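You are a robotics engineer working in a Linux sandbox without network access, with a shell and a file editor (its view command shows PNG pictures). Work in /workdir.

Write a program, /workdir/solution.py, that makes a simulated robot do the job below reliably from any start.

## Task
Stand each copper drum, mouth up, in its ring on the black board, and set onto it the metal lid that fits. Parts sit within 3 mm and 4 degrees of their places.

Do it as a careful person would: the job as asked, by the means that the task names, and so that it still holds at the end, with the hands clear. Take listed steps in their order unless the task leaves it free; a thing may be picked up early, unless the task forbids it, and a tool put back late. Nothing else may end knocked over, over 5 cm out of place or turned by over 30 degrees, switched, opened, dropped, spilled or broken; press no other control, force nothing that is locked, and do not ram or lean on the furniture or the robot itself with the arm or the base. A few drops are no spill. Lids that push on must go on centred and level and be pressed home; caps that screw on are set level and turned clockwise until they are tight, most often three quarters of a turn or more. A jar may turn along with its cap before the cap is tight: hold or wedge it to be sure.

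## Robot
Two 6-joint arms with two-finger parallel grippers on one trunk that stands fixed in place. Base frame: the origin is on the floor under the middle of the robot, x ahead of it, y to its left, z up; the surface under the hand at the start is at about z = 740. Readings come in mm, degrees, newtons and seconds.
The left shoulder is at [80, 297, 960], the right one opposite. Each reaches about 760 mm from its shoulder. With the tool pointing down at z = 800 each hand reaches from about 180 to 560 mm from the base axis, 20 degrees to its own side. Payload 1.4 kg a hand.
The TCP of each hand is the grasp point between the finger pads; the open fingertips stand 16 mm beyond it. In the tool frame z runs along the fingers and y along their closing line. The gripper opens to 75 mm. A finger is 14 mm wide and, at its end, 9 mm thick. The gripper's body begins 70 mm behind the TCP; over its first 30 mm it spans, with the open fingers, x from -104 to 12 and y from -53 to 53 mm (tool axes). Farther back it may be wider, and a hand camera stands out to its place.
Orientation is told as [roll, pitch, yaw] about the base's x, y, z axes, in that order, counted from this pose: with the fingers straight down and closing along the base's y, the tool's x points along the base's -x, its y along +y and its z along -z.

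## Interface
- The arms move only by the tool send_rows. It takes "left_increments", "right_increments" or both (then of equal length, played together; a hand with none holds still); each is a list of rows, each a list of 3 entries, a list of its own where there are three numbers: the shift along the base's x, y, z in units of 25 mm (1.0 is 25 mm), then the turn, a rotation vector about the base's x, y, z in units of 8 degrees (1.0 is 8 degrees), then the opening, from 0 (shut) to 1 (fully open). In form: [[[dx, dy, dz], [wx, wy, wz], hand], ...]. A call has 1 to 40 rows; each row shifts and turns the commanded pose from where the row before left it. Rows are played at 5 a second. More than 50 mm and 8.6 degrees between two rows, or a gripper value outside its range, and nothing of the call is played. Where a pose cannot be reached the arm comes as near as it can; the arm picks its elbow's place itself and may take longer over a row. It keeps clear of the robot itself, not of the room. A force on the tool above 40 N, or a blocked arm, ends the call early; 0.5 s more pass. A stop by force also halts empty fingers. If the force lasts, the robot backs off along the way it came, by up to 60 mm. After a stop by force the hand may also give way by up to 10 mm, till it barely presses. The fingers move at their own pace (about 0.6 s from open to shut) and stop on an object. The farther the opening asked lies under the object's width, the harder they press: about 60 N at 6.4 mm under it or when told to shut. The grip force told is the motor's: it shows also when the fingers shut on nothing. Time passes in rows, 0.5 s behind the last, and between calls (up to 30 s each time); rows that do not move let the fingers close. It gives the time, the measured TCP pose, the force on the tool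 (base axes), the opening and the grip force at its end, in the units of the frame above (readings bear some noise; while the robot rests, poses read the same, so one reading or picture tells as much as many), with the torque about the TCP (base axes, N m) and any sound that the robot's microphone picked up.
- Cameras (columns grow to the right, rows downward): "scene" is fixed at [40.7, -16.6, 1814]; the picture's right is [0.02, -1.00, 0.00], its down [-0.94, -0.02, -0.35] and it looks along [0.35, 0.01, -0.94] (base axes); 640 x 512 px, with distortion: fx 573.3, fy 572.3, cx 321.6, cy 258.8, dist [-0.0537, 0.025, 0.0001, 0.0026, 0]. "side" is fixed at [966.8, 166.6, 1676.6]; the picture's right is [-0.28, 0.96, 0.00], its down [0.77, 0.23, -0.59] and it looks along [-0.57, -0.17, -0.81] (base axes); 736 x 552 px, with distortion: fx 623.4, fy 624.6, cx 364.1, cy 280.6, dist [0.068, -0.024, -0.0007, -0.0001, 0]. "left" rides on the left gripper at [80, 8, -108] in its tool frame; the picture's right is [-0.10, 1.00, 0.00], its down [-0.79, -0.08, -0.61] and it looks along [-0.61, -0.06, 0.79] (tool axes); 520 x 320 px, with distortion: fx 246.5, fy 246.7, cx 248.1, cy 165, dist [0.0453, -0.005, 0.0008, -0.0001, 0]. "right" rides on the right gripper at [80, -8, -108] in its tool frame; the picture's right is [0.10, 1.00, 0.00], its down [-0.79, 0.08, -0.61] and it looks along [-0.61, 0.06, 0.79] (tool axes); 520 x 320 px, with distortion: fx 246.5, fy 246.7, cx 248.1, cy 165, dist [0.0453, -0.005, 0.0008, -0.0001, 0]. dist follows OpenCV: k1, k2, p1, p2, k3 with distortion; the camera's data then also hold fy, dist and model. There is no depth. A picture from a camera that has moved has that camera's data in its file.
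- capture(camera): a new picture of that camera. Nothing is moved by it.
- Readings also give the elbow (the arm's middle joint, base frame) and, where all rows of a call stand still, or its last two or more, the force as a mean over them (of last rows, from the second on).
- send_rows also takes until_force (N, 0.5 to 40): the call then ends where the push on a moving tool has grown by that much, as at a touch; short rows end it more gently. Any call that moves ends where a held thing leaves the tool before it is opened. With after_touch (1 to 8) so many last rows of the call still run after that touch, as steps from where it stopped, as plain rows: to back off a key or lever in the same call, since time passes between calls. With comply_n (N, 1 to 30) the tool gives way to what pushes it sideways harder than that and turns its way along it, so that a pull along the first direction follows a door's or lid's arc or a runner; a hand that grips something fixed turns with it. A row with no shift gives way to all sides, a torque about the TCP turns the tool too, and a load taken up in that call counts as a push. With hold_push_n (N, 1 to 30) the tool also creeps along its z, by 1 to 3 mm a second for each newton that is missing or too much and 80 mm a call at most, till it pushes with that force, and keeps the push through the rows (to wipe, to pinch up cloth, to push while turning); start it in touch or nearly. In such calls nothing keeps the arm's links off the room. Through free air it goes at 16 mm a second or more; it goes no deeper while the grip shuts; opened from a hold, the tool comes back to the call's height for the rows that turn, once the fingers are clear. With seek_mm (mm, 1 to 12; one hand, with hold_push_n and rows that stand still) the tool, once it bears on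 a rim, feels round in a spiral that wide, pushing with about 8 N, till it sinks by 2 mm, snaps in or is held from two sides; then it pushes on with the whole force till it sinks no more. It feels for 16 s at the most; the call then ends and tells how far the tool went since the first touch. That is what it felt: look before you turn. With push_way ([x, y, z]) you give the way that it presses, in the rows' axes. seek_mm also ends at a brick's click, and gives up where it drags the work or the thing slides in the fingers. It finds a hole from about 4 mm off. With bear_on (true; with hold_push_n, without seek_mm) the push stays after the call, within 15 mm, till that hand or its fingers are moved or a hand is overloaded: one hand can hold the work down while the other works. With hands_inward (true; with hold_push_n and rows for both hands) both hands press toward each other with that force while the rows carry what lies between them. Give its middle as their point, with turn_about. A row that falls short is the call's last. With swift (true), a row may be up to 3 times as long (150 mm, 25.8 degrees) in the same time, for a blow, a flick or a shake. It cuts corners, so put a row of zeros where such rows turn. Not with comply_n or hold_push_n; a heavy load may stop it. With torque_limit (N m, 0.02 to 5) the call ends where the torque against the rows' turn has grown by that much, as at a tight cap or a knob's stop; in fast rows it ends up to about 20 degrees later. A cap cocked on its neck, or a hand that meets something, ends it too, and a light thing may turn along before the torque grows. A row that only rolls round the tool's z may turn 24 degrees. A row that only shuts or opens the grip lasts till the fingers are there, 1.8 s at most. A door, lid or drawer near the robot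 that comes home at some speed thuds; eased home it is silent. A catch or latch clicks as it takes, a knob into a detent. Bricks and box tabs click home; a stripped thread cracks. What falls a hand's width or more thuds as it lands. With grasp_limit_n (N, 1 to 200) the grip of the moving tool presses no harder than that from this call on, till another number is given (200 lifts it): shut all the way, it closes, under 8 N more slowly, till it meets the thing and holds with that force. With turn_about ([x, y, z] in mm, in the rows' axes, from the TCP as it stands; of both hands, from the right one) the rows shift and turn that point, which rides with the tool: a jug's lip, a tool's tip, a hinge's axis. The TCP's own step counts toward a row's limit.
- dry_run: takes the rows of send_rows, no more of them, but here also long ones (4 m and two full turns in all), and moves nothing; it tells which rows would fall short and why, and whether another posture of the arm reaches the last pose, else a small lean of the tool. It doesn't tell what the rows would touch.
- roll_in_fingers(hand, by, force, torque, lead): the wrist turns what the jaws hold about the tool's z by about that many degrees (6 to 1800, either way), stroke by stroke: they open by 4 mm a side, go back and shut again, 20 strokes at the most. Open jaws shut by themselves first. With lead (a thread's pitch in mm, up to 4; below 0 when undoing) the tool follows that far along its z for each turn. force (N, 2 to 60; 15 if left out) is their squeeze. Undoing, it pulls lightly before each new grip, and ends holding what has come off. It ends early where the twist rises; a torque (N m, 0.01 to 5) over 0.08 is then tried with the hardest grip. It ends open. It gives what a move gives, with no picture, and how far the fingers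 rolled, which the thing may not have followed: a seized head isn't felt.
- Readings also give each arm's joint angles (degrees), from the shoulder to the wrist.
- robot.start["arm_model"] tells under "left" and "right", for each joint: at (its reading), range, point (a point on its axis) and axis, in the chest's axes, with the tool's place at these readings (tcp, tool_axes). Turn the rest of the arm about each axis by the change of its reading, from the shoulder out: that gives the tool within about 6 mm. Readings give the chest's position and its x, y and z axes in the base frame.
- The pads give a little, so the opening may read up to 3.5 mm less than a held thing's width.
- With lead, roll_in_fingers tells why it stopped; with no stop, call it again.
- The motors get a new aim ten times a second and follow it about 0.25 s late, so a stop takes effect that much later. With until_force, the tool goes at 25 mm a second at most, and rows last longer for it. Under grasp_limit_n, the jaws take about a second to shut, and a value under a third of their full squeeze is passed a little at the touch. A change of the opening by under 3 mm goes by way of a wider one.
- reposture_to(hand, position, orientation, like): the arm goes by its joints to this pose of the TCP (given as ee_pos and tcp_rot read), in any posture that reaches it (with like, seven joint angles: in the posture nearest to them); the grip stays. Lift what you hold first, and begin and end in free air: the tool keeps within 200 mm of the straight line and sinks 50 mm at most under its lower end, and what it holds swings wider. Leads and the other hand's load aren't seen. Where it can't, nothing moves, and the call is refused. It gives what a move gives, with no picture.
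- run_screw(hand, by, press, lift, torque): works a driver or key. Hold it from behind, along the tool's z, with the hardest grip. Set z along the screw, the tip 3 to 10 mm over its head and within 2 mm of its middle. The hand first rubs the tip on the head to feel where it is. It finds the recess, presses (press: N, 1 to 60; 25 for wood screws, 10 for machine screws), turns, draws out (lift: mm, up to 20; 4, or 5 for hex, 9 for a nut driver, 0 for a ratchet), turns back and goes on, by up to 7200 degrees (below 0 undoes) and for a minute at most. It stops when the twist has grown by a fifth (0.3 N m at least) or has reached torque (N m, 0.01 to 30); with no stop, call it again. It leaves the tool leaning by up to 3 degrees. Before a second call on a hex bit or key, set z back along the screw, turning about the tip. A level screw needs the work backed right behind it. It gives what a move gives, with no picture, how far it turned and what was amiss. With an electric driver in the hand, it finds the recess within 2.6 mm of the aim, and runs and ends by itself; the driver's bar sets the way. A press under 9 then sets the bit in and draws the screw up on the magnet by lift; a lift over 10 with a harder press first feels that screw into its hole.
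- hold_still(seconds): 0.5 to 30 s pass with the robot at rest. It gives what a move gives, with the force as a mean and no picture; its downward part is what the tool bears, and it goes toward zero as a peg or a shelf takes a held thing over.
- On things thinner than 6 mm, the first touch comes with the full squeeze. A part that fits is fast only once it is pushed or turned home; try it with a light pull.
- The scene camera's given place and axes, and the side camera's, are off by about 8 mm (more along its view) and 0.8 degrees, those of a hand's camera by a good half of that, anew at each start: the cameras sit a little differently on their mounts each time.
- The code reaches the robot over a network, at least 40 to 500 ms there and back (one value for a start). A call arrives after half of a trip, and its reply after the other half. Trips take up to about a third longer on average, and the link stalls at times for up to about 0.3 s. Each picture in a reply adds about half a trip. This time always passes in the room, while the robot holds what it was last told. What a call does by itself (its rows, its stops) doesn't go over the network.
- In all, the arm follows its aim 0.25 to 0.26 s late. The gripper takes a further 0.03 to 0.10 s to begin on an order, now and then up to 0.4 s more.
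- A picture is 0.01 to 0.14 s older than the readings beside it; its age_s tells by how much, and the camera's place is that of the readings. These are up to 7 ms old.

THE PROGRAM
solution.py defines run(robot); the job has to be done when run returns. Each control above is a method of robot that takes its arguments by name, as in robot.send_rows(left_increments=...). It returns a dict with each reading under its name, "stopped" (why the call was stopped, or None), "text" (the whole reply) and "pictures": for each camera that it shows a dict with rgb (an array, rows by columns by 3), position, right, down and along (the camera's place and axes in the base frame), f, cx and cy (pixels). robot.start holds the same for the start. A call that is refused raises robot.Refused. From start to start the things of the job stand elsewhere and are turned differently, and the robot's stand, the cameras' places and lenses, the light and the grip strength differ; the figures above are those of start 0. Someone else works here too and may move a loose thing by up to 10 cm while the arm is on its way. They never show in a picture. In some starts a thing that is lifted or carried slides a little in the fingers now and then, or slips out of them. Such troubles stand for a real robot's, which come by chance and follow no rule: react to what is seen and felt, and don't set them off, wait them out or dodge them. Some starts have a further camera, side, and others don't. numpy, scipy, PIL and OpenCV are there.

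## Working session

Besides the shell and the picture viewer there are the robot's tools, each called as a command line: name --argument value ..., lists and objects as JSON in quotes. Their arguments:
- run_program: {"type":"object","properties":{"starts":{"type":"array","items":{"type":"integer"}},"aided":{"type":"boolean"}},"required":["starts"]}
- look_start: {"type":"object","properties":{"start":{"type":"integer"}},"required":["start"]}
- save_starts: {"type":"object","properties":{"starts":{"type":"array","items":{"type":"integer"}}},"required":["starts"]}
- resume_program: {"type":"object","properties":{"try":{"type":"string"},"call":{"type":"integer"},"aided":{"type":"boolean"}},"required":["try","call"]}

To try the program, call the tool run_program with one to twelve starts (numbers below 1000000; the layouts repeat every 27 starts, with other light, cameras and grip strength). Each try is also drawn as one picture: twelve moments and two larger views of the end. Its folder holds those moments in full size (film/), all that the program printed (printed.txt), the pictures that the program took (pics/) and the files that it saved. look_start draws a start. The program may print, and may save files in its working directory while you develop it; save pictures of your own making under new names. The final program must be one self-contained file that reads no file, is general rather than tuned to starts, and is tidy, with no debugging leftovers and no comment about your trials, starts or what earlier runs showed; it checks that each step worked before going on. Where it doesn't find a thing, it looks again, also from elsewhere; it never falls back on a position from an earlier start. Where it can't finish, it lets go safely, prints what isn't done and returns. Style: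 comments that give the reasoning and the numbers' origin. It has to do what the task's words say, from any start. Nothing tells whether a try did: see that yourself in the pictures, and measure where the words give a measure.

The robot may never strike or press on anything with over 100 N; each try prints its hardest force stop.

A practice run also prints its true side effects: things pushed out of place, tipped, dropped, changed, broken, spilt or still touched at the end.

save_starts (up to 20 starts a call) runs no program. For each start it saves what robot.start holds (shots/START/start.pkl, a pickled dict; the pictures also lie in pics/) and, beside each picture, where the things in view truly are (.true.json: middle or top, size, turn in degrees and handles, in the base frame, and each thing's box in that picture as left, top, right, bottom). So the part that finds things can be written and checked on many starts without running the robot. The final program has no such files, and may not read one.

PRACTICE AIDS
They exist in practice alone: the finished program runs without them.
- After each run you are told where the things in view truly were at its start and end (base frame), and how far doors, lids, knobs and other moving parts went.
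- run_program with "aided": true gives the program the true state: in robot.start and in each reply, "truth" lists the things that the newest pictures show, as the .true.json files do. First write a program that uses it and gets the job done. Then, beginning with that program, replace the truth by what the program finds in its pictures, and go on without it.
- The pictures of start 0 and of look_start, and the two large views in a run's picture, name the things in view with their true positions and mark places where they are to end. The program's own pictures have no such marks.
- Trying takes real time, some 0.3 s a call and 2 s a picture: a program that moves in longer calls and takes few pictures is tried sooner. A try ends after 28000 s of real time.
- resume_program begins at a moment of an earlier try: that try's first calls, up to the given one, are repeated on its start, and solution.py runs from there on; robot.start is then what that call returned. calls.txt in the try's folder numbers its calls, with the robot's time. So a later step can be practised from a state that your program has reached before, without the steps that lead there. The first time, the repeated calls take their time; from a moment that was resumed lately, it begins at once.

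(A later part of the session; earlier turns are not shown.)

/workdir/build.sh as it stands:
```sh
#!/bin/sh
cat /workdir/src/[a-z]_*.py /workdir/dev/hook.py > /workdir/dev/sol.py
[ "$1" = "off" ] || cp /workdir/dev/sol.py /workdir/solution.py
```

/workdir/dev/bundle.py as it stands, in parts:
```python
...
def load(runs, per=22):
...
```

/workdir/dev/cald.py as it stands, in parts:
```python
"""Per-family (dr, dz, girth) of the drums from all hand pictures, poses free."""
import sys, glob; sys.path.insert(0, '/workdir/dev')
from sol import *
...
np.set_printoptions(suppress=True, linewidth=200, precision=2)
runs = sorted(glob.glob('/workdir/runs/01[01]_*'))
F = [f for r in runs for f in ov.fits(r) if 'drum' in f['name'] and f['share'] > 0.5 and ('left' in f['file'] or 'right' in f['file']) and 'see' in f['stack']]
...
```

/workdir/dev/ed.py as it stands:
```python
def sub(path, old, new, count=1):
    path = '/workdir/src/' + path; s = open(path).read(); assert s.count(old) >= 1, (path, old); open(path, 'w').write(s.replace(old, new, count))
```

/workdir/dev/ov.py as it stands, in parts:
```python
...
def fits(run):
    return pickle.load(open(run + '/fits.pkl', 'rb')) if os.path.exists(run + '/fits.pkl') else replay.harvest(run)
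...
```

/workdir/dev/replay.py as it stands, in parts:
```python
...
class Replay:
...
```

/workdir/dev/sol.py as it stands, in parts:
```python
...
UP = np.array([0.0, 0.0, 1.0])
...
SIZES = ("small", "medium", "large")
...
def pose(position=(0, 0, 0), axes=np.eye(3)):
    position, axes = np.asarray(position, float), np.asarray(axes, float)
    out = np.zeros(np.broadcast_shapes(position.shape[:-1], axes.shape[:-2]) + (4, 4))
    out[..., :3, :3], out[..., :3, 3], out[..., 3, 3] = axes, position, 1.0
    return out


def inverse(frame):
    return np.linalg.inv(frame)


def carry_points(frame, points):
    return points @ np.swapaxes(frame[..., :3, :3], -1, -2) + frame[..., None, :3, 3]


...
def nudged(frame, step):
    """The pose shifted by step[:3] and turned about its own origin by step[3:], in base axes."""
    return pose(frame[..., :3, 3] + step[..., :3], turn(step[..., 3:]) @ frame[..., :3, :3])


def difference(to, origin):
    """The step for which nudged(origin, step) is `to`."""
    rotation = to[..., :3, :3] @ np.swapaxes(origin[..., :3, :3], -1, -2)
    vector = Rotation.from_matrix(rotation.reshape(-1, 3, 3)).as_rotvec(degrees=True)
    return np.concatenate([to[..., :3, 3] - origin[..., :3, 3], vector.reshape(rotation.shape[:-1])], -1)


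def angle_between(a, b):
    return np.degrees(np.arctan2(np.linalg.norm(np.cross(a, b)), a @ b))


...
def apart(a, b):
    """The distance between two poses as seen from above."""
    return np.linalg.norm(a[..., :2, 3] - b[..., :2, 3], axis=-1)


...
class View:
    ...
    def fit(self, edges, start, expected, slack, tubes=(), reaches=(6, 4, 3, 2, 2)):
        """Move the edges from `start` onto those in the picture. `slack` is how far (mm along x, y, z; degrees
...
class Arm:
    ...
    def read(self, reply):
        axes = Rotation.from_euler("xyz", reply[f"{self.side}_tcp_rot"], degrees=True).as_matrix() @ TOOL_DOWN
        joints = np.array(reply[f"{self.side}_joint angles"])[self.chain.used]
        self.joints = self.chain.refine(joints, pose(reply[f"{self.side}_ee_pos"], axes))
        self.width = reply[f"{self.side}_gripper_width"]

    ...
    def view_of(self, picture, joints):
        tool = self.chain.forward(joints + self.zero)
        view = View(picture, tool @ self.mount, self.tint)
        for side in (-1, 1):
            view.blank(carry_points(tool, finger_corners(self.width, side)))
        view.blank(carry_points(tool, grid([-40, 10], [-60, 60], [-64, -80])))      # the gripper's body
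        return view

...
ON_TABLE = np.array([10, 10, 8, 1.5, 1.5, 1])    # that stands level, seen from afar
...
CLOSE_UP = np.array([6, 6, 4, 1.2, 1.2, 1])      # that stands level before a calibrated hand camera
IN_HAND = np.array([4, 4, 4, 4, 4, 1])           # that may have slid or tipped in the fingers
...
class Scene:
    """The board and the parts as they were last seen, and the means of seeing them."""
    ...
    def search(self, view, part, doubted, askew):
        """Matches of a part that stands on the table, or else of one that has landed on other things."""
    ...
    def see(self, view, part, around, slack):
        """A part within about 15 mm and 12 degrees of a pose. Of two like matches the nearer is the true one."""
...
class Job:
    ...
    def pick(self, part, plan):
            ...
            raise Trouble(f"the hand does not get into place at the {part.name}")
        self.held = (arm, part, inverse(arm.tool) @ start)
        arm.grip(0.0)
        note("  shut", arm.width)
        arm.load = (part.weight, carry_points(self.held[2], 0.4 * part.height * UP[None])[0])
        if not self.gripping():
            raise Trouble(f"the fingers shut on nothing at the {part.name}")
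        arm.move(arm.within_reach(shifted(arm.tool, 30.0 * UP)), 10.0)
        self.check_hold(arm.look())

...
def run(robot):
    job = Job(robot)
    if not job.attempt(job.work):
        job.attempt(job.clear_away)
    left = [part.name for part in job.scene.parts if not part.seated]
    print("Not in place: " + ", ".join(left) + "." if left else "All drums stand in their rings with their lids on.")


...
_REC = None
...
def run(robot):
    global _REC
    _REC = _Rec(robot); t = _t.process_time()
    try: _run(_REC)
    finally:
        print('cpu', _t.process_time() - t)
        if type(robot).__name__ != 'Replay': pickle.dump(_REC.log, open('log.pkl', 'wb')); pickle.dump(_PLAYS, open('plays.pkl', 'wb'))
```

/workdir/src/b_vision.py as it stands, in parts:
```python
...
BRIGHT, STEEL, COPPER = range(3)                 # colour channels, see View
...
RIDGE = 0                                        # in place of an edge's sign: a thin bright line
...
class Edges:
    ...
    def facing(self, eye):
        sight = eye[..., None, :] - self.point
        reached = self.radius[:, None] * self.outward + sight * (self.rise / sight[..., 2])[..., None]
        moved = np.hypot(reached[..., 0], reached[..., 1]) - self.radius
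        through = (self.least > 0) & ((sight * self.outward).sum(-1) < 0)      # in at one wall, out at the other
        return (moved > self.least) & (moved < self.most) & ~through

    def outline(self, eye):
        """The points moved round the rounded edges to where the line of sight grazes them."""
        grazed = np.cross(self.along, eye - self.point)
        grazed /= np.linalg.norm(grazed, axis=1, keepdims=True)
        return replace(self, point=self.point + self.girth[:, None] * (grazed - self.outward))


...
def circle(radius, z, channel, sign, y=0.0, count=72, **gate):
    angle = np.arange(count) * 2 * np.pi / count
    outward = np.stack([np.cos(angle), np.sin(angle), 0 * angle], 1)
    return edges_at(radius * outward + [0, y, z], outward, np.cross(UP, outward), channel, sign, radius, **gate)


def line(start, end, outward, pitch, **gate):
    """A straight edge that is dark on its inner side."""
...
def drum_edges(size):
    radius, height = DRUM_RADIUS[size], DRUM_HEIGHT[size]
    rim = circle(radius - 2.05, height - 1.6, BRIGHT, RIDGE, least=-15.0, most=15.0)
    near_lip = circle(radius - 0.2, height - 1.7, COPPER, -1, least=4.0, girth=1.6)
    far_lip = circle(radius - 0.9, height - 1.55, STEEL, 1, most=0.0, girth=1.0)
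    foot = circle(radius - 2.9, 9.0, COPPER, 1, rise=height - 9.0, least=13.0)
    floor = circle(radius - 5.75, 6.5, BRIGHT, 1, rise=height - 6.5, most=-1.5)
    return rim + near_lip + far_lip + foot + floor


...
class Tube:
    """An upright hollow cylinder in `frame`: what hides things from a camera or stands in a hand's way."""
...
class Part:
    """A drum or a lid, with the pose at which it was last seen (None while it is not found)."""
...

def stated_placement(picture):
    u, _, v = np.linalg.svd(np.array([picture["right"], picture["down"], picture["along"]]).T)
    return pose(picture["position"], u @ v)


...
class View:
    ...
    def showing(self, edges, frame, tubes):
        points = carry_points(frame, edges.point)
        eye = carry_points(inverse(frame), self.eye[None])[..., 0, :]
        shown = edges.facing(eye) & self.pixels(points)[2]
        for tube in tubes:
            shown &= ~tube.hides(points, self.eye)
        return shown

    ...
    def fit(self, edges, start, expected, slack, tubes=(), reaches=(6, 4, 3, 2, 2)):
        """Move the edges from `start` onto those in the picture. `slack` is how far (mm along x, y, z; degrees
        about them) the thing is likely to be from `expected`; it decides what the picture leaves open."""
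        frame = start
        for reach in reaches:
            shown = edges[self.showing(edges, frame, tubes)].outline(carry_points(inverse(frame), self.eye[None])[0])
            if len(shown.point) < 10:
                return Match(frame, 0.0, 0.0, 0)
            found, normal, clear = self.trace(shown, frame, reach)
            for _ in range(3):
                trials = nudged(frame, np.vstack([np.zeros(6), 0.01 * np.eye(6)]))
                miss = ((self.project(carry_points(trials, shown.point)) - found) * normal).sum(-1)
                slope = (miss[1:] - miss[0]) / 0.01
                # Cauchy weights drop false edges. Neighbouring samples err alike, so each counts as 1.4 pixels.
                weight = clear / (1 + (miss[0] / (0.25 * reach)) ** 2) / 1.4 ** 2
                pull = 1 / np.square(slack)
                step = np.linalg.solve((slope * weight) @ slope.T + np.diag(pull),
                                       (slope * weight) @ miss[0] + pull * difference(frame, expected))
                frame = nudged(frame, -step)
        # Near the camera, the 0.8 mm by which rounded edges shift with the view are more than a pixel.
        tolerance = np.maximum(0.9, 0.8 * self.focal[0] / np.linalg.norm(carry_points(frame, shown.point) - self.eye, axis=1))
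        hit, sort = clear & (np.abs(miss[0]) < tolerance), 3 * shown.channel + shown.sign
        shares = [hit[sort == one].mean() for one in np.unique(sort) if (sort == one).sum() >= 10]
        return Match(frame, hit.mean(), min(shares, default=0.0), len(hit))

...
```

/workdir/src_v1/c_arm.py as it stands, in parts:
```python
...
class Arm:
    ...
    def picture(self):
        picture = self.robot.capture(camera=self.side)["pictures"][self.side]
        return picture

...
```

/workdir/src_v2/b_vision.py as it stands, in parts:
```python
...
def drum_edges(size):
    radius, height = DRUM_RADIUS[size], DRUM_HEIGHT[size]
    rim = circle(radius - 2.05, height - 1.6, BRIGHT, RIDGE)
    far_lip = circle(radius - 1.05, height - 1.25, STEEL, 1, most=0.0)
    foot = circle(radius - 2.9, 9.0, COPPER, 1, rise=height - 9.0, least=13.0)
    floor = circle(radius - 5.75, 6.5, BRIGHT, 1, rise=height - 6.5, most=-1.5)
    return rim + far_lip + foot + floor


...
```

View /tmp/m.png

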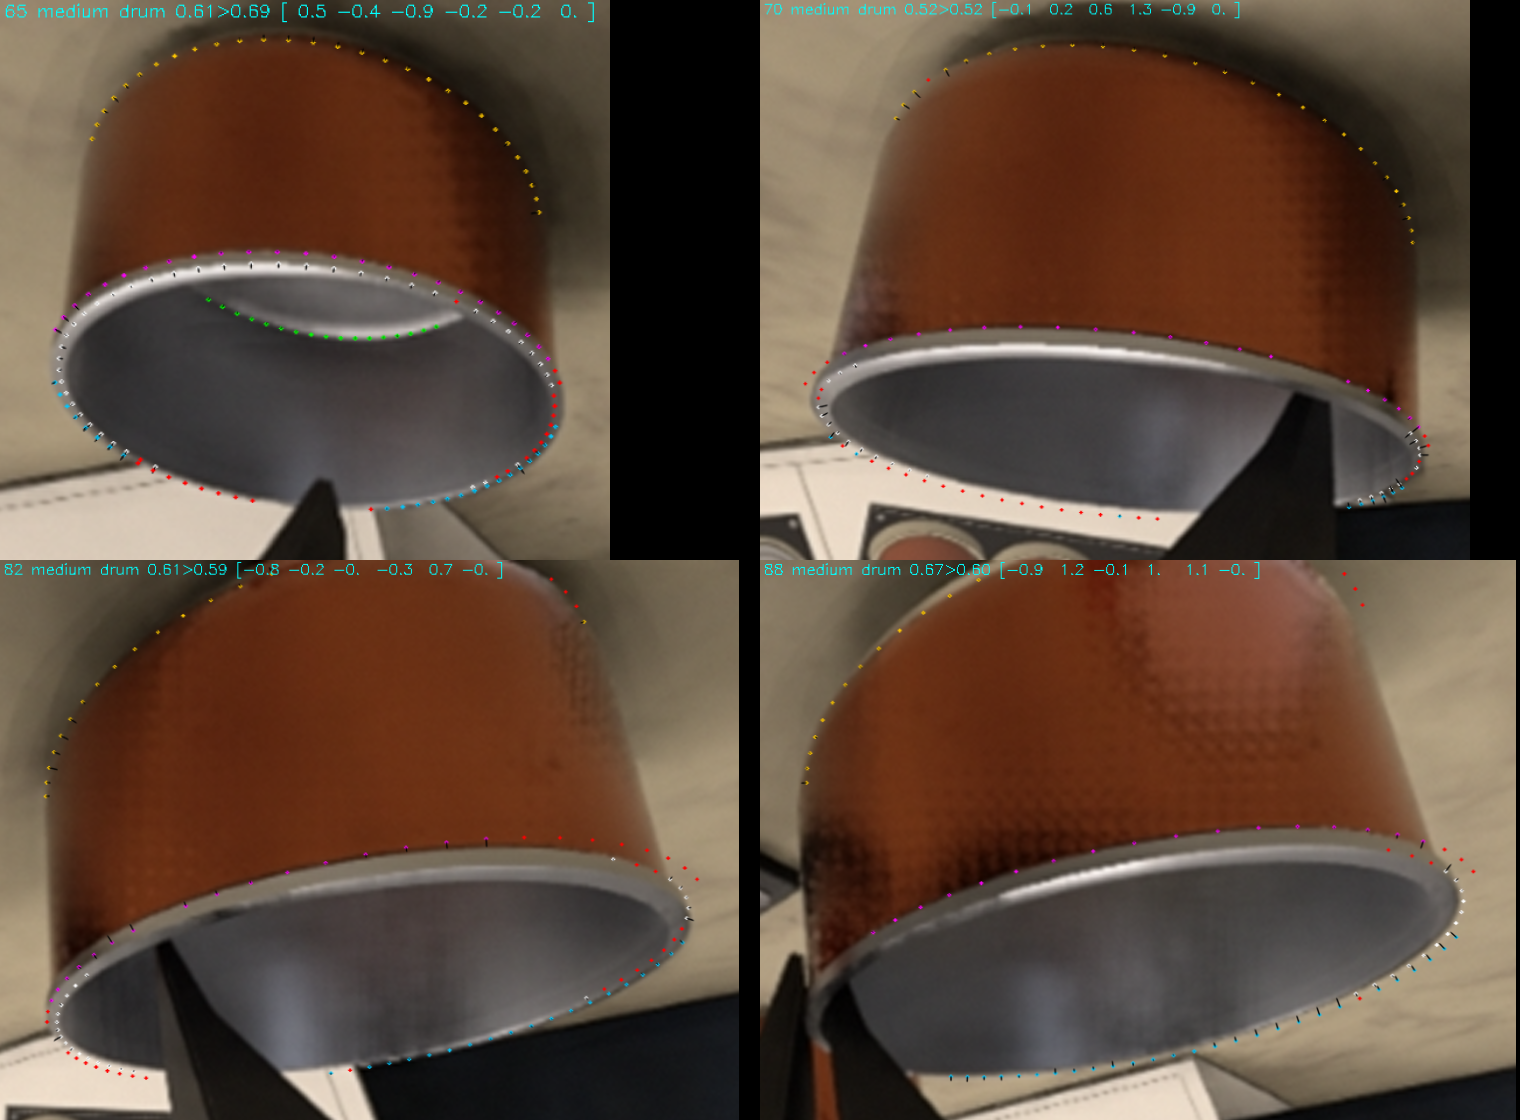

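```bash
cd /workdir && export OMP_NUM_THREADS=1 && PYTHONPATH=dev python3 - <<'E'
from ed import sub
f='b_vision.py'
sub(f,'''        return (moved > self.least) & (moved < self.most) & ~through
''','''        # Seen from the side, over 60 degrees from above, a rim is a broad band and no thin line.
        broad = (self.sign == RIDGE) & (np.hypot(sight[..., 0], sight[..., 1]) > 1.7 * sight[..., 2])
        return (moved > self.least) & (moved < self.most) & ~through & ~broad
''')
sub(f,'BRIGHT, RIDGE, least=-15.0, most=15.0)','BRIGHT, RIDGE)')
sub(f,'COPPER, -1, least=4.0, girth=1.6)','COPPER, -1, rise=-8.0, most=-5.0, girth=1.6)')
sub(f,'''        through = (self.least > 0) & ((sight * self.outward).sum(-1) < 0)      # in at one wall, out at the other
''','''        # The line of sight may also get outside by going in at one wall and out at the other.
        through = self.rise * (sight * self.outward).sum(-1) * np.maximum(moved, 0) < 0
        through &= self.least > 0
''')
E
sed -i 's/^        through = self.rise \* (sight.*$/        through = (self.least > 0) \& ((sight * self.outward).sum(-1) < 0)/; /^        through &= self.least > 0$/d' src/b_vision.py; sed -n '/def facing/,/def outline/p' src/b_vision.py; ./build.sh off; python3 dev/cald.py
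cat > dev/evald.py <<'E'
"""see() on the logged hand pictures of drums, from a disturbed start"""
import sys, glob; sys.path.insert(0, '/workdir/dev')
import sol; from sol import *
import ov
runs = sorted(glob.glob('/workdir/runs/01[01]_*'))
F = [dict(f, run=r[-6:]) for r in runs for f in ov.fits(r) if 'drum' in f['name'] and f['share'] > 0.5 and ('left' in f['file'] or 'right' in f['file']) and 'see' in f['stack']]
def slant(f):
    e = carry_points(inverse(f['pose']), f['placement'][None, :3, 3])[0] - [0, 0, 55]; return angle_between(e, UP)
low = [f for f in F if slant(f) > 56]; rest = [f for f in F if slant(f) <= 56][::8]
class S(Scene):
    def __init__(s): pass
    def tubes(s, *a): return s.T
rng = np.random.default_rng(0); sc = S()
for name, G in (('low', low), ('steep', rest)):
    out = []
    for f in G:
        v = ov.view_of(f); sc.T = [Tube(*t) for t in f['tubes']]; part = Part('drum', SIZES.index(f['name'].split()[0]))
        slack = IN_HAND if 'check_hold' in f['stack'] or 'inspect' in f['stack'] else CLOSE_UP
        M = [sc.see(v, part, nudged(f['pose'], rng.normal(size=6) * [3, 3, 2, 1, 1, 0]), slack) for _ in range(3)]
        top = np.array([carry_points(m.pose, np.array([[0, 0, part.height]]))[0] for m in M])
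        out.append((f['share'], min(m.share for m in M), min(m.score for m in M), np.ptp(top, axis=0).max()))
        if name == 'low' and len(sys.argv) > 1: print(f['run'], f['call'], round(slant(f)), np.round(out[-1], 2).tolist(), [m.count for m in M], difference(M[0].pose, f['pose']))
    out = np.array(out); print(name, len(out), 'mean', out.mean(0).round(2).tolist(), 'min', out.min(0).round(2).tolist(), 'max', out.max(0).round(2).tolist())
E
python3 dev/evald.py v
```

```text
    def facing(self, eye):
        sight = eye[..., None, :] - self.point
        reached = self.radius[:, None] * self.outward + sight * (self.rise / sight[..., 2])[..., None]
        moved = np.hypot(reached[..., 0], reached[..., 1]) - self.radius
        # The line of sight may also get outside by going in at one wall and out at the other.
        through = (self.least > 0) & ((sight * self.outward).sum(-1) < 0)
        # Seen from the side, over 60 degrees from above, a rim is a broad band and no thin line.
        broad = (self.sign == RIDGE) & (np.hypot(sight[..., 0], sight[..., 1]) > 1.7 * sight[..., 2])
        return (moved > self.least) & (moved < self.most) & ~through & ~broad

    def outline(self, eye):
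21 110
[0, 0] [0. 0. 0.] ± [0. 0. 0.] | n 4390 clear 0.96 hit 0.83 rms 0.77 | n 200 clear 0.93 hit 0.83 rms 0.70
[2, -1] [ 0.15 -0.88 -0.51] ± [0.58 1.12 1.41] | n 0 clear 0.00 hit 0.00 rms 0.00 | n 355 clear 1.00 hit 0.99 rms 0.24
[1, 1] [ 0.32 -0.76  0.01] ± [0.05 0.16 0.28] | n 2720 clear 0.98 hit 0.93 rms 0.55 | n 615 clear 0.75 hit 0.64 rms 0.83
[2, 1] [ 0.17  3.35 11.08] ± [0.08 0.38 0.86] | n 1304 clear 0.95 hit 0.90 rms 0.60 | n 535 clear 0.96 hit 0.91 rms 0.59
[0, 1] [-0. -0. -0.] ± [0. 0. 0.] | n 2442 clear 1.00 hit 1.00 rms 0.24 | n 119 clear 1.00 hit 1.00 rms 0.26
start5 72 57 [0.75, 0.85, 0.75, 0.15] [130, 131, 131] [ 1.1 -2.4 -2.5  0.1 -0.3  0. ]
start5 75 62 [0.67, 0.77, 0.62, 0.53] [115, 114, 114] [ 0.8  0.1 -1.3  1.6 -0.5 -0. ]
start5 78 68 [0.7, 0.78, 0.62, 0.26] [74, 74, 74] [ 0.   0.5 -0.6  1.5 -0.1 -0. ]
start5 81 68 [0.69, 0.66, 0.48, 1.88] [71, 71, 72] [-1.5  0.4  0.2  0.9  0.9 -0. ]
start5 85 68 [0.7, 0.85, 0.69, 0.41] [71, 71, 71] [-0.1  0.4 -0.6  0.9  1.   0. ]
start2 61 61 [0.57, 0.85, 0.72, 0.46] [125, 125, 125] [-0.1 -0.  -0.6  0.  -0.1  0. ]
start2 65 67 [0.61, 0.66, 0.52, 2.78] [83, 81, 83] [ 3.2 -1.  -3.5 -0.1  0.3  0. ]
start2 67 72 [0.55, 0.67, 0.51, 1.31] [70, 69, 69] [-0.2 -0.9 -0.5  0.7 -0.  -0. ]
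start2 74 61 [0.7, 0.81, 0.72, 0.19] [109, 108, 108] [ 1.5 -1.3 -1.6  0.9 -0.3 -0. ]
start2 76 65 [0.65, 0.72, 0.51, 1.01] [81, 78, 81] [ 0.2 -0.1 -0.7  1.2  0.2 -0. ]
start2 78 72 [0.62, 0.67, 0.54, 1.1] [66, 66, 66] [-0.2 -0.7 -0.6  1.2  0.1 -0. ]
start2 81 72 [0.67, 0.84, 0.67, 1.28] [64, 65, 62] [ 0.3 -1.2 -0.4  0.4  0.7 -0. ]
start2 85 66 [0.6, 0.81, 0.68, 0.56] [68, 68, 68] [-0.6  0.2 -0.9  0.1  1.8 -0.1]
start7 65 61 [0.61, 0.76, 0.67, 0.53] [123, 123, 124] [ 0.9 -0.5 -1.2 -0.  -0.4  0. ]
start7 68 65 [0.61, 0.69, 0.48, 0.41] [99, 100, 102] [ 0.7  0.3 -1.   2.4 -0.3 -0. ]
start7 70 72 [0.52, 0.6, 0.43, 5.12] [68, 68, 69] [-4.5 -1.1  4.4 -1.1 -1.4  0. ]
start7 77 60 [0.65, 0.79, 0.69, 0.3] [113, 113, 113] [ 0.7 -0.3 -0.9  0.9  0.1  0. ]
start7 80 65 [0.6, 0.64, 0.49, 1.25] [88, 86, 89] [ 1.4 -0.7 -1.4  1.4 -0.1  0. ]
start7 82 70 [0.61, 0.72, 0.59, 0.82] [65, 65, 65] [ 0.8 -0.9 -0.9  1.1 -0.   0. ]
start7 85 70 [0.72, 0.88, 0.72, 0.29] [60, 61, 61] [ 0.2 -0.9 -0.3  0.5  0.5  0. ]
start7 88 69 [0.67, 0.87, 0.68, 0.06] [61, 61, 61] [ 0.5 -1.8 -1.4 -0.   1.3  0. ]
low 21 mean [0.64, 0.76, 0.61, 0.99] min [0.52, 0.6, 0.43, 0.06] max [0.75, 0.88, 0.75, 5.12]
steep 34 mean [0.88, 0.88, 0.77, 0.38] min [0.75, 0.74, 0.59, 0.03] max [0.97, 0.99, 0.9, 1.98]
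```

```bash
cd /workdir && export OMP_NUM_THREADS=1 && PYTHONPATH=dev python3 - <<'E'
from ed import sub
f='b_vision.py'
sub(f,'near_lip = circle(radius - 0.2, height - 1.7, COPPER, -1, rise=-8.0, most=-5.0, girth=1.6)','near_lip = circle(radius - 0.1, height - 2.4, COPPER, -1, rise=-8.0, most=-5.0, girth=1.3)')
sub(f,'foot = circle(radius - 2.9, 9.0, COPPER, 1, rise=height - 9.0, least=13.0)','foot = circle(radius - 2.85, 11.7, COPPER, 1, rise=height - 11.7, least=12.0, girth=9.0)')
sub(f,'''            shown = edges[self.showing(edges, frame, tubes)].outline(carry_points(inverse(frame), self.eye[None])[0])
''','''            shown = edges.outline(carry_points(inverse(frame), self.eye[None])[0])
            shown = shown[self.showing(shown, frame, tubes)]
''')
E
./build.sh off; python3 dev/evald.py; cat dev/v0.py; echo; cat dev/t1.py
```

```text
low 21 mean [0.64, 0.82, 0.67, 0.53] min [0.52, 0.68, 0.47, 0.08] max [0.75, 0.94, 0.8, 4.12]
steep 34 mean [0.88, 0.88, 0.77, 0.42] min [0.75, 0.74, 0.58, 0.03] max [0.97, 0.96, 0.88, 1.73]
import numpy as np,cv2,pickle,json,glob
from scipy.spatial.transform import Rotation as Rot
from scipy.ndimage import map_coordinates,gaussian_filter1d
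from scipy.optimize import least_squares
class Cam:
    def __init__(s,p):
        s.rgb=p['rgb'];s.t=np.array(p['position'],float)
        M=np.array([p['right'],p['down'],p['along']]).T;u,_,v=np.linalg.svd(M);s.R=u@v
        s.f=np.array([p['f'],p.get('fy',p['f'])]);s.c=np.array([p['cx'],p['cy']]);s.d=np.array(p.get('dist',np.zeros(5)))
    def proj(s,P,e=None):
        R,t=s.R,s.t
        if e is not None: R=Rot.from_rotvec(e[3:6],degrees=True).as_matrix()@R;t=t+e[:3]
        q=(P-t)@R;z=np.maximum(q[...,2],1);x=q[...,0]/z;y=q[...,1]/z;r=x*x+y*y
        k1,k2,p1,p2,k3=s.d;r=np.minimum(r,3);g=1+r*(k1+r*(k2+r*k3))
        return np.stack([x*g+2*p1*x*y+p2*(r+2*x*x),y*g+p1*(r+2*y*y)+2*p2*x*y],-1)*s.f+s.c
def rect(c,z,x0,x1,y0,y1,res=1,e=None):
    X,Y=np.meshgrid(np.arange(x1,x0,-res),np.arange(y1,y0,-res),indexing='ij')
    uv=c.proj(np.stack([X,Y,X*0+z],-1).astype(float),e).astype(np.float32)
    return cv2.remap(c.rgb,uv[...,0],uv[...,1],cv2.INTER_CUBIC)
def loadpic(f):
    p=json.load(open(f[:-4]+'.json'));p['rgb']=cv2.imread(f)[:,:,::-1].copy();return p
def start(i): return pickle.load(open(f'/workdir/shots/{i}/start.pkl','rb'))
def truth(i):
    th={}
    for f in glob.glob(f'/workdir/shots/{i}/pics/*.true.json'):
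        for t in json.load(open(f))['things']: th[t['name']]=t
    return th

import sys;sys.path.insert(0,'/workdir/dev')
from sol import *
from v0 import start,truth
import time
np.set_printoptions(suppress=True,linewidth=200,precision=1)
parts=[Part(k,s) for k in('drum','lid') for s in range(3)];BE=board_edges()
for i in range(int(sys.argv[1]),int(sys.argv[2])):
    s=start(i);th=truth(i)
    for cam in('scene','side'):
        t=time.time();p=s['pictures'][cam];v=View(p,stated_placement(p))
        g=grid(np.arange(240,520,5),np.arange(-420,260,5),span(12,4))
        m=v.find(BE,pose(np.c_[g[:,:2],0*g[:,0]+740],turn(g[:,2:]*UP)),[20,20,12,1,1,5],ring_tubes(np.eye(4))[:0],width=4)
        o=f'{i:2d} {cam:5s} {v.tint[0]:.2f} {v.tint[2]:.2f} B{m[0].pose[:3,3]} {difference(m[0].pose,np.eye(4))[5]:.1f} {m[0].score:.2f} |'
        fr=pose(grid(np.arange(220,780,4),np.arange(-800,560,4),[740]))
        for q in parts:
            M=v.find(q.edges,fr,[10,10,8,1.5,1.5,1],keep=4);c=np.array(th[f'{SIZES[q.size]} sample {q.kind}']['centre'][:2])
            good=[m.score for m in M if np.linalg.norm(m.pose[:2,3]-c)<35];bad=[m.score for m in M if np.linalg.norm(m.pose[:2,3]-c)>=35]
            o+=f' {max(good+[0]):.2f}/{max(bad+[0]):.2f}'
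        print(o,round(time.time()-t,1),flush=True)
```

```bash
cd /workdir && export OMP_NUM_THREADS=1 && cat > dev/harv2.py <<'E'
"""harv2.py RUN... : replay, keep every fixed view with the scene's state after the survey -> RUN/fixed.pkl"""
import sys, pickle, types, io, contextlib, numpy as np
sys.path.insert(0, '/workdir/dev')
from replay import Replay, Done
def harvest(run):
    mod = types.ModuleType('sol_replay'); sys.modules['sol_replay'] = mod
    exec(compile(open(run + '/solution.py').read(), 'solution.py', 'exec'), mod.__dict__)
    V = mod.View; init = V.__init__; out = []; cur = []
    def i2(self, picture, *a, **k): init(self, picture, *a, **k); self.picture = picture
    V.__init__ = i2
    fv = mod.Scene.fixed_view; sv = mod.Scene.survey
    def f2(self, name):
        v = fv(self, name); cur.append(dict(file=v.picture['file'], cam={k: x for k, x in v.picture.items() if k != 'rgb'}, placement=v.placement, tint=v.tint, free=np.packbits(v.free), call=mod._REC.n)); return v
    def s2(self):
        cur.clear(); sv(self)
        for c in cur: out.append(dict(c, board=self.board, parts={p.name: (p.pose, p.seated) for p in self.parts}))
    mod.Scene.fixed_view, mod.Scene.survey = f2, s2
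    with contextlib.redirect_stdout(io.StringIO()):
        try: mod.run(Replay(run))
        except Done as e: print('done', e, file=sys.stderr)
    pickle.dump(out, open(run + '/fixed.pkl', 'wb')); return out
for r in sys.argv[1:]: print(r, len(harvest(r)))
E
(python3 dev/harv2.py runs/011_start3 runs/011_start4 runs/010_start1 runs/011_start6 > /tmp/r1.txt 2>&1 &  python3 dev/harv2.py runs/011_start8 runs/011_start7 runs/011_start2 runs/010_start5 > /tmp/r2.txt 2>&1; wait); cat /tmp/r1.txt /tmp/r2.txt
cat > dev/evals.py <<'E'
"""pretend the newest seated part is lost: does the askew search find it?"""
import sys, pickle, time; sys.path.insert(0, '/workdir/dev')
import sol; from sol import *
import ov
sol.note = lambda *a: None
class R: start = {'pictures': {}}
for r in sys.argv[1:]:
    done = set(); o = r[-6:]
    for f in pickle.load(open(r + '/fixed.pkl', 'rb')):
        sc = Scene(R, []); sc.board = f['board']
        for p in sc.parts: p.pose, p.seated = f['parts'][p.name]
        for p in sc.parts:
            if p.seated and p.name not in done and 'scene' in f['file']:
                done.add(p.name); v = ov.view_of(f); true = p.pose; c = v.fit(p.edges, true, true, ON_TABLE, sc.tubes(p)); p.seated = False; t = time.process_time()
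                M = sc.search(v, p, [p], True); near = [m.score for m in M if apart(m.pose, true) < 8]; far = [m.score for m in M if apart(m.pose, true) >= 8]
                o += f' | {p.name[0]}{p.kind[0]} {c.score:.2f} {max(near + [0]):.2f}/{max(far + [0]):.2f} {time.process_time() - t:.0f}s'; p.seated = True
    print(o, flush=True)
E
python3 dev/evals.py runs/010_* runs/011_start[23] > /tmp/a.txt & python3 dev/evals.py runs/011_start[4678] > /tmp/b.txt; wait; cat /tmp/a.txt /tmp/b.txt
```

```text
runs/011_start3 9
runs/011_start4 10
runs/010_start1 9
runs/011_start6 7
runs/011_start8 17
runs/011_start7 12
runs/011_start2 13
runs/010_start5 9
start1 | sd 0.73 0.73/0.83 16s | md 0.80 0.87/0.00 1s | ld 0.87 0.90/0.00 1s | ll 0.94 0.88/0.00 1s | ml 0.94 0.83/0.00 0s | sl 0.94 0.94/0.00 1s
start5 | sd 0.63 0.78/0.80 53s | md 0.82 0.84/0.60 1s | ld 0.64 0.70/0.83 18s | ll 0.93 0.85/0.71 1s | ml 0.92 0.90/0.00 1s | sl 0.92 0.92/0.00 1s
start2 | sd 0.75 0.76/0.82 8s | md 0.82 0.82/0.53 1s | ld 0.88 0.88/0.74 1s | ll 0.94 0.86/0.00 1s | ml 0.94 0.81/0.00 1s | sl 0.94 0.93/0.80 1s
start3 | sd 0.82 0.75/0.84 1s | md 0.88 0.89/0.00 1s | ld 0.89 0.90/0.00 1s | ll 0.93 0.80/0.65 1s | ml 0.93 0.94/0.69 1s | sl 0.92 0.92/0.80 1s
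start4 | sd 0.80 0.82/0.61 7s | md 0.83 0.89/0.00 1s | ld 0.86 0.89/0.00 1s | ll 0.94 0.82/0.00 1s | ml 0.94 0.94/0.00 1s | sl 0.92 0.92/0.00 0s
start6 | sd 0.80 0.84/0.50 1s | md 0.87 0.87/0.49 1s | ld 0.63 0.85/0.00 1s | ll 0.89 0.80/0.70 1s | ml 0.90 0.90/0.00 1s | sl 0.93 0.93/0.00 1s
start7 | sd 0.72 0.75/0.75 54s | md 0.78 0.80/0.00 1s | ld 0.86 0.88/0.00 1s | ll 0.94 0.80/0.73 1s | ml 0.94 0.94/0.00 1s | sl 0.94 0.94/0.00 1s
start8 | sd 0.82 0.80/0.00 1s | md 0.81 0.86/0.00 1s | ld 0.88 0.90/0.00 1s | ll 0.94 0.88/0.00 1s | ml 0.94 0.94/0.00 1s | sl 0.92 0.92/0.00 1s
```

```bash
cd /workdir && export OMP_NUM_THREADS=1 && python3 - <<'E'
s=open('dev/evals.py').read()
s=s.replace("; p.seated = True","""; p.seated = True
                for m in sorted((m for m in M if apart(m.pose, true) >= 8 and m.score > .6), key=lambda m: -m.score)[:2]:
                    q = min((x for x in sc.parts if x.pose is not None), key=lambda x: apart(x.pose, m.pose)); tl = angle_between(m.pose[:3, 2], UP)
                    o += f'\\n      false {m.score:.2f} n {m.count} near {q.name} {(m.pose - q.pose)[:3, 3]} z {m.pose[2, 3] - 740:.0f} tilt {tl:.0f} low {m.pose[2, 3] - 740 - p.radius * np.sin(np.radians(tl)):.0f}\\n'""")
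open('dev/evals.py','w').write(s)
E
python3 dev/evals.py runs/010_* runs/011_start[23] > /tmp/a.txt & python3 dev/evals.py runs/011_start[4678] > /tmp/b.txt; wait; cat /tmp/a.txt /tmp/b.txt | grep -v '^$'
```

```text
start1 | sd 0.73 0.73/0.83 20s
      false 0.83 n 113 near small lid [-5.6  3.6 -5. ] z -5 tilt 4 low -8
      false 0.68 n 146 near small drum [-9.5 -4.8 55.8] z 64 tilt 6 low 59
 | md 0.80 0.87/0.00 1s | ld 0.87 0.90/0.00 1s | ll 0.94 0.88/0.00 1s | ml 0.94 0.83/0.00 1s | sl 0.94 0.94/0.00 1s
start5 | sd 0.63 0.78/0.80 63s
      false 0.80 n 146 near small drum [-7.   5.  40.4] z 48 tilt 5 low 44
      false 0.78 n 144 near small drum [-7.4  4.9 41.6] z 50 tilt 6 low 45
 | md 0.82 0.84/0.60 1s
      false 0.60 n 148 near medium drum [-9.3 10.6 55. ] z 63 tilt 3 low 60
 | ld 0.64 0.70/0.83 18s
      false 0.83 n 94 near medium drum [ 11.2   7.9 -13.7] z -6 tilt 14 low -21
      false 0.78 n 163 near large drum [-4.3 10.9 25.9] z 34 tilt 3 low 31
 | ll 0.93 0.85/0.71 1s
      false 0.71 n 41 near large drum [  3.5 -10.7  10.5] z 19 tilt 2 low 16
 | ml 0.92 0.90/0.00 1s | sl 0.92 0.92/0.00 1s
start2 | sd 0.75 0.76/0.82 8s
      false 0.82 n 156 near small drum [ -4.5 -13.7  34.7] z 43 tilt 3 low 40
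      false 0.82 n 155 near small drum [ -3.9 -13.5  34.2] z 42 tilt 3 low 40
 | md 0.82 0.82/0.53 1s | ld 0.88 0.88/0.74 1s
      false 0.74 n 165 near large drum [-12.2  -7.1  75.6] z 84 tilt 3 low 81
 | ll 0.94 0.86/0.00 1s | ml 0.94 0.81/0.00 1s | sl 0.94 0.93/0.80 1s
      false 0.80 n 39 near small lid [  2.7   9.8 -36.6] z 16 tilt 1 low 15
start3 | sd 0.82 0.75/0.84 1s
      false 0.84 n 156 near small drum [-7.8 -8.1 24. ] z 32 tilt 3 low 30
 | md 0.88 0.89/0.00 1s | ld 0.89 0.90/0.00 1s | ll 0.93 0.80/0.65 1s
      false 0.65 n 41 near large drum [ 7.4  2.2 13.7] z 22 tilt 3 low 19
 | ml 0.93 0.94/0.69 1s
      false 0.69 n 41 near medium lid [  7.6   5.2 -40.9] z 20 tilt 2 low 18
 | sl 0.92 0.92/0.80 1s
      false 0.80 n 39 near small lid [  6.8   7.7 -34.8] z 18 tilt 2 low 17
start4 | sd 0.80 0.82/0.61 8s
      false 0.61 n 147 near medium lid [-3.4 16.8 65.1] z 65 tilt 4 low 62
 | md 0.83 0.89/0.00 1s | ld 0.86 0.89/0.00 1s | ll 0.94 0.82/0.00 1s | ml 0.94 0.94/0.00 1s | sl 0.92 0.92/0.00 1s
start6 | sd 0.80 0.84/0.50 1s | md 0.87 0.87/0.49 1s | ld 0.63 0.85/0.00 1s | ll 0.89 0.80/0.70 1s
      false 0.70 n 40 near large drum [  4.6 -11.5  10.7] z 19 tilt 2 low 16
 | ml 0.90 0.90/0.00 1s | sl 0.93 0.93/0.00 1s
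start7 | sd 0.72 0.75/0.75 62s
      false 0.75 n 151 near small drum [-11.1   5.1  68.4] z 76 tilt 3 low 74
      false 0.75 n 147 near small drum [-11.1   3.1  62.5] z 71 tilt 6 low 66
 | md 0.78 0.80/0.00 1s | ld 0.86 0.88/0.00 1s | ll 0.94 0.80/0.73 1s
      false 0.73 n 41 near large lid [  3.2  -9.3 -48.7] z 20 tilt 2 low 18
 | ml 0.94 0.94/0.00 1s | sl 0.94 0.94/0.00 1s
start8 | sd 0.82 0.80/0.00 1s | md 0.81 0.86/0.00 1s | ld 0.88 0.90/0.00 1s | ll 0.94 0.88/0.00 1s | ml 0.94 0.94/0.00 1s | sl 0.92 0.92/0.00 1s
```

```bash
cd /workdir && cat > dev/slips.py <<'E'
"""slips.py RUN... : for each grip, its time held, and when and where it was lost"""
import sys, pickle, numpy as np
for r in sys.argv[1:]:
    L = pickle.load(open(r + '/log.pkl', 'rb')); hold = {}; o = []
    for i, (k, kw, out) in enumerate(L):
        for s in ('left', 'right'):
            rows = kw.get(s + '_increments')
            if not rows: continue
            w = out[s + '_gripper_width']; p = np.array(out[s + '_ee_pos']); t = out['time_s']
            if s not in hold and rows[0][2] == 0 and w > 1: hold[s] = [t, p, w, i, 0, p]
            elif s in hold:
                h = hold[s]; h[4] += np.linalg.norm(p - h[5]); h[5] = p
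                if w < 1 or 'left the tool' in (out.get('stopped') or ''):
                    o.append(f'LOST({"lid" if h[2] > 20 else "drum"} call {i} after {t - h[0]:.1f}s, {i - h[3]} calls, path {h[4]:.0f} up {p[2] - h[1][2]:.0f} side {np.linalg.norm((p - h[1])[:2]):.0f})'); del hold[s]
                elif rows[-1][2] > 0: o.append(f'{t - h[0]:.0f}s'); del hold[s]
    print(r[5:], ' '.join(o))
E
python3 dev/slips.py runs/00[5-9]* runs/01*
```

```text
005_start5 6s
006_start0 8s 8s 7s 7s 7s 7s
007_start5 17s LOST(drum call 76 after 1.9s, 1 calls, path 31 up 31 side 4) 45s 39s 39s LOST(drum call 244 after 1.9s, 1 calls, path 35 up 34 side 4)
008_start0 LOST(drum call 41 after 2.3s, 1 calls, path 34 up 34 side 5) 17s 19s 27s 18s 32s 26s
008_start5 19s 19s 22s 20s 32s LOST(lid call 209 after 4.8s, 3 calls, path 94 up 94 side 8) 112sTraceback (most recent call last):
  File "/workdir/dev/slips.py", line 4, in <module>
    L = pickle.load(open(r + '/log.pkl', 'rb')); hold = {}; o = []
                    ~~~~^^^^^^^^^^^^^^^^^^^^^^
FileNotFoundError: [Errno 2] No such file or directory: 'runs/009_start0/log.pkl'
```

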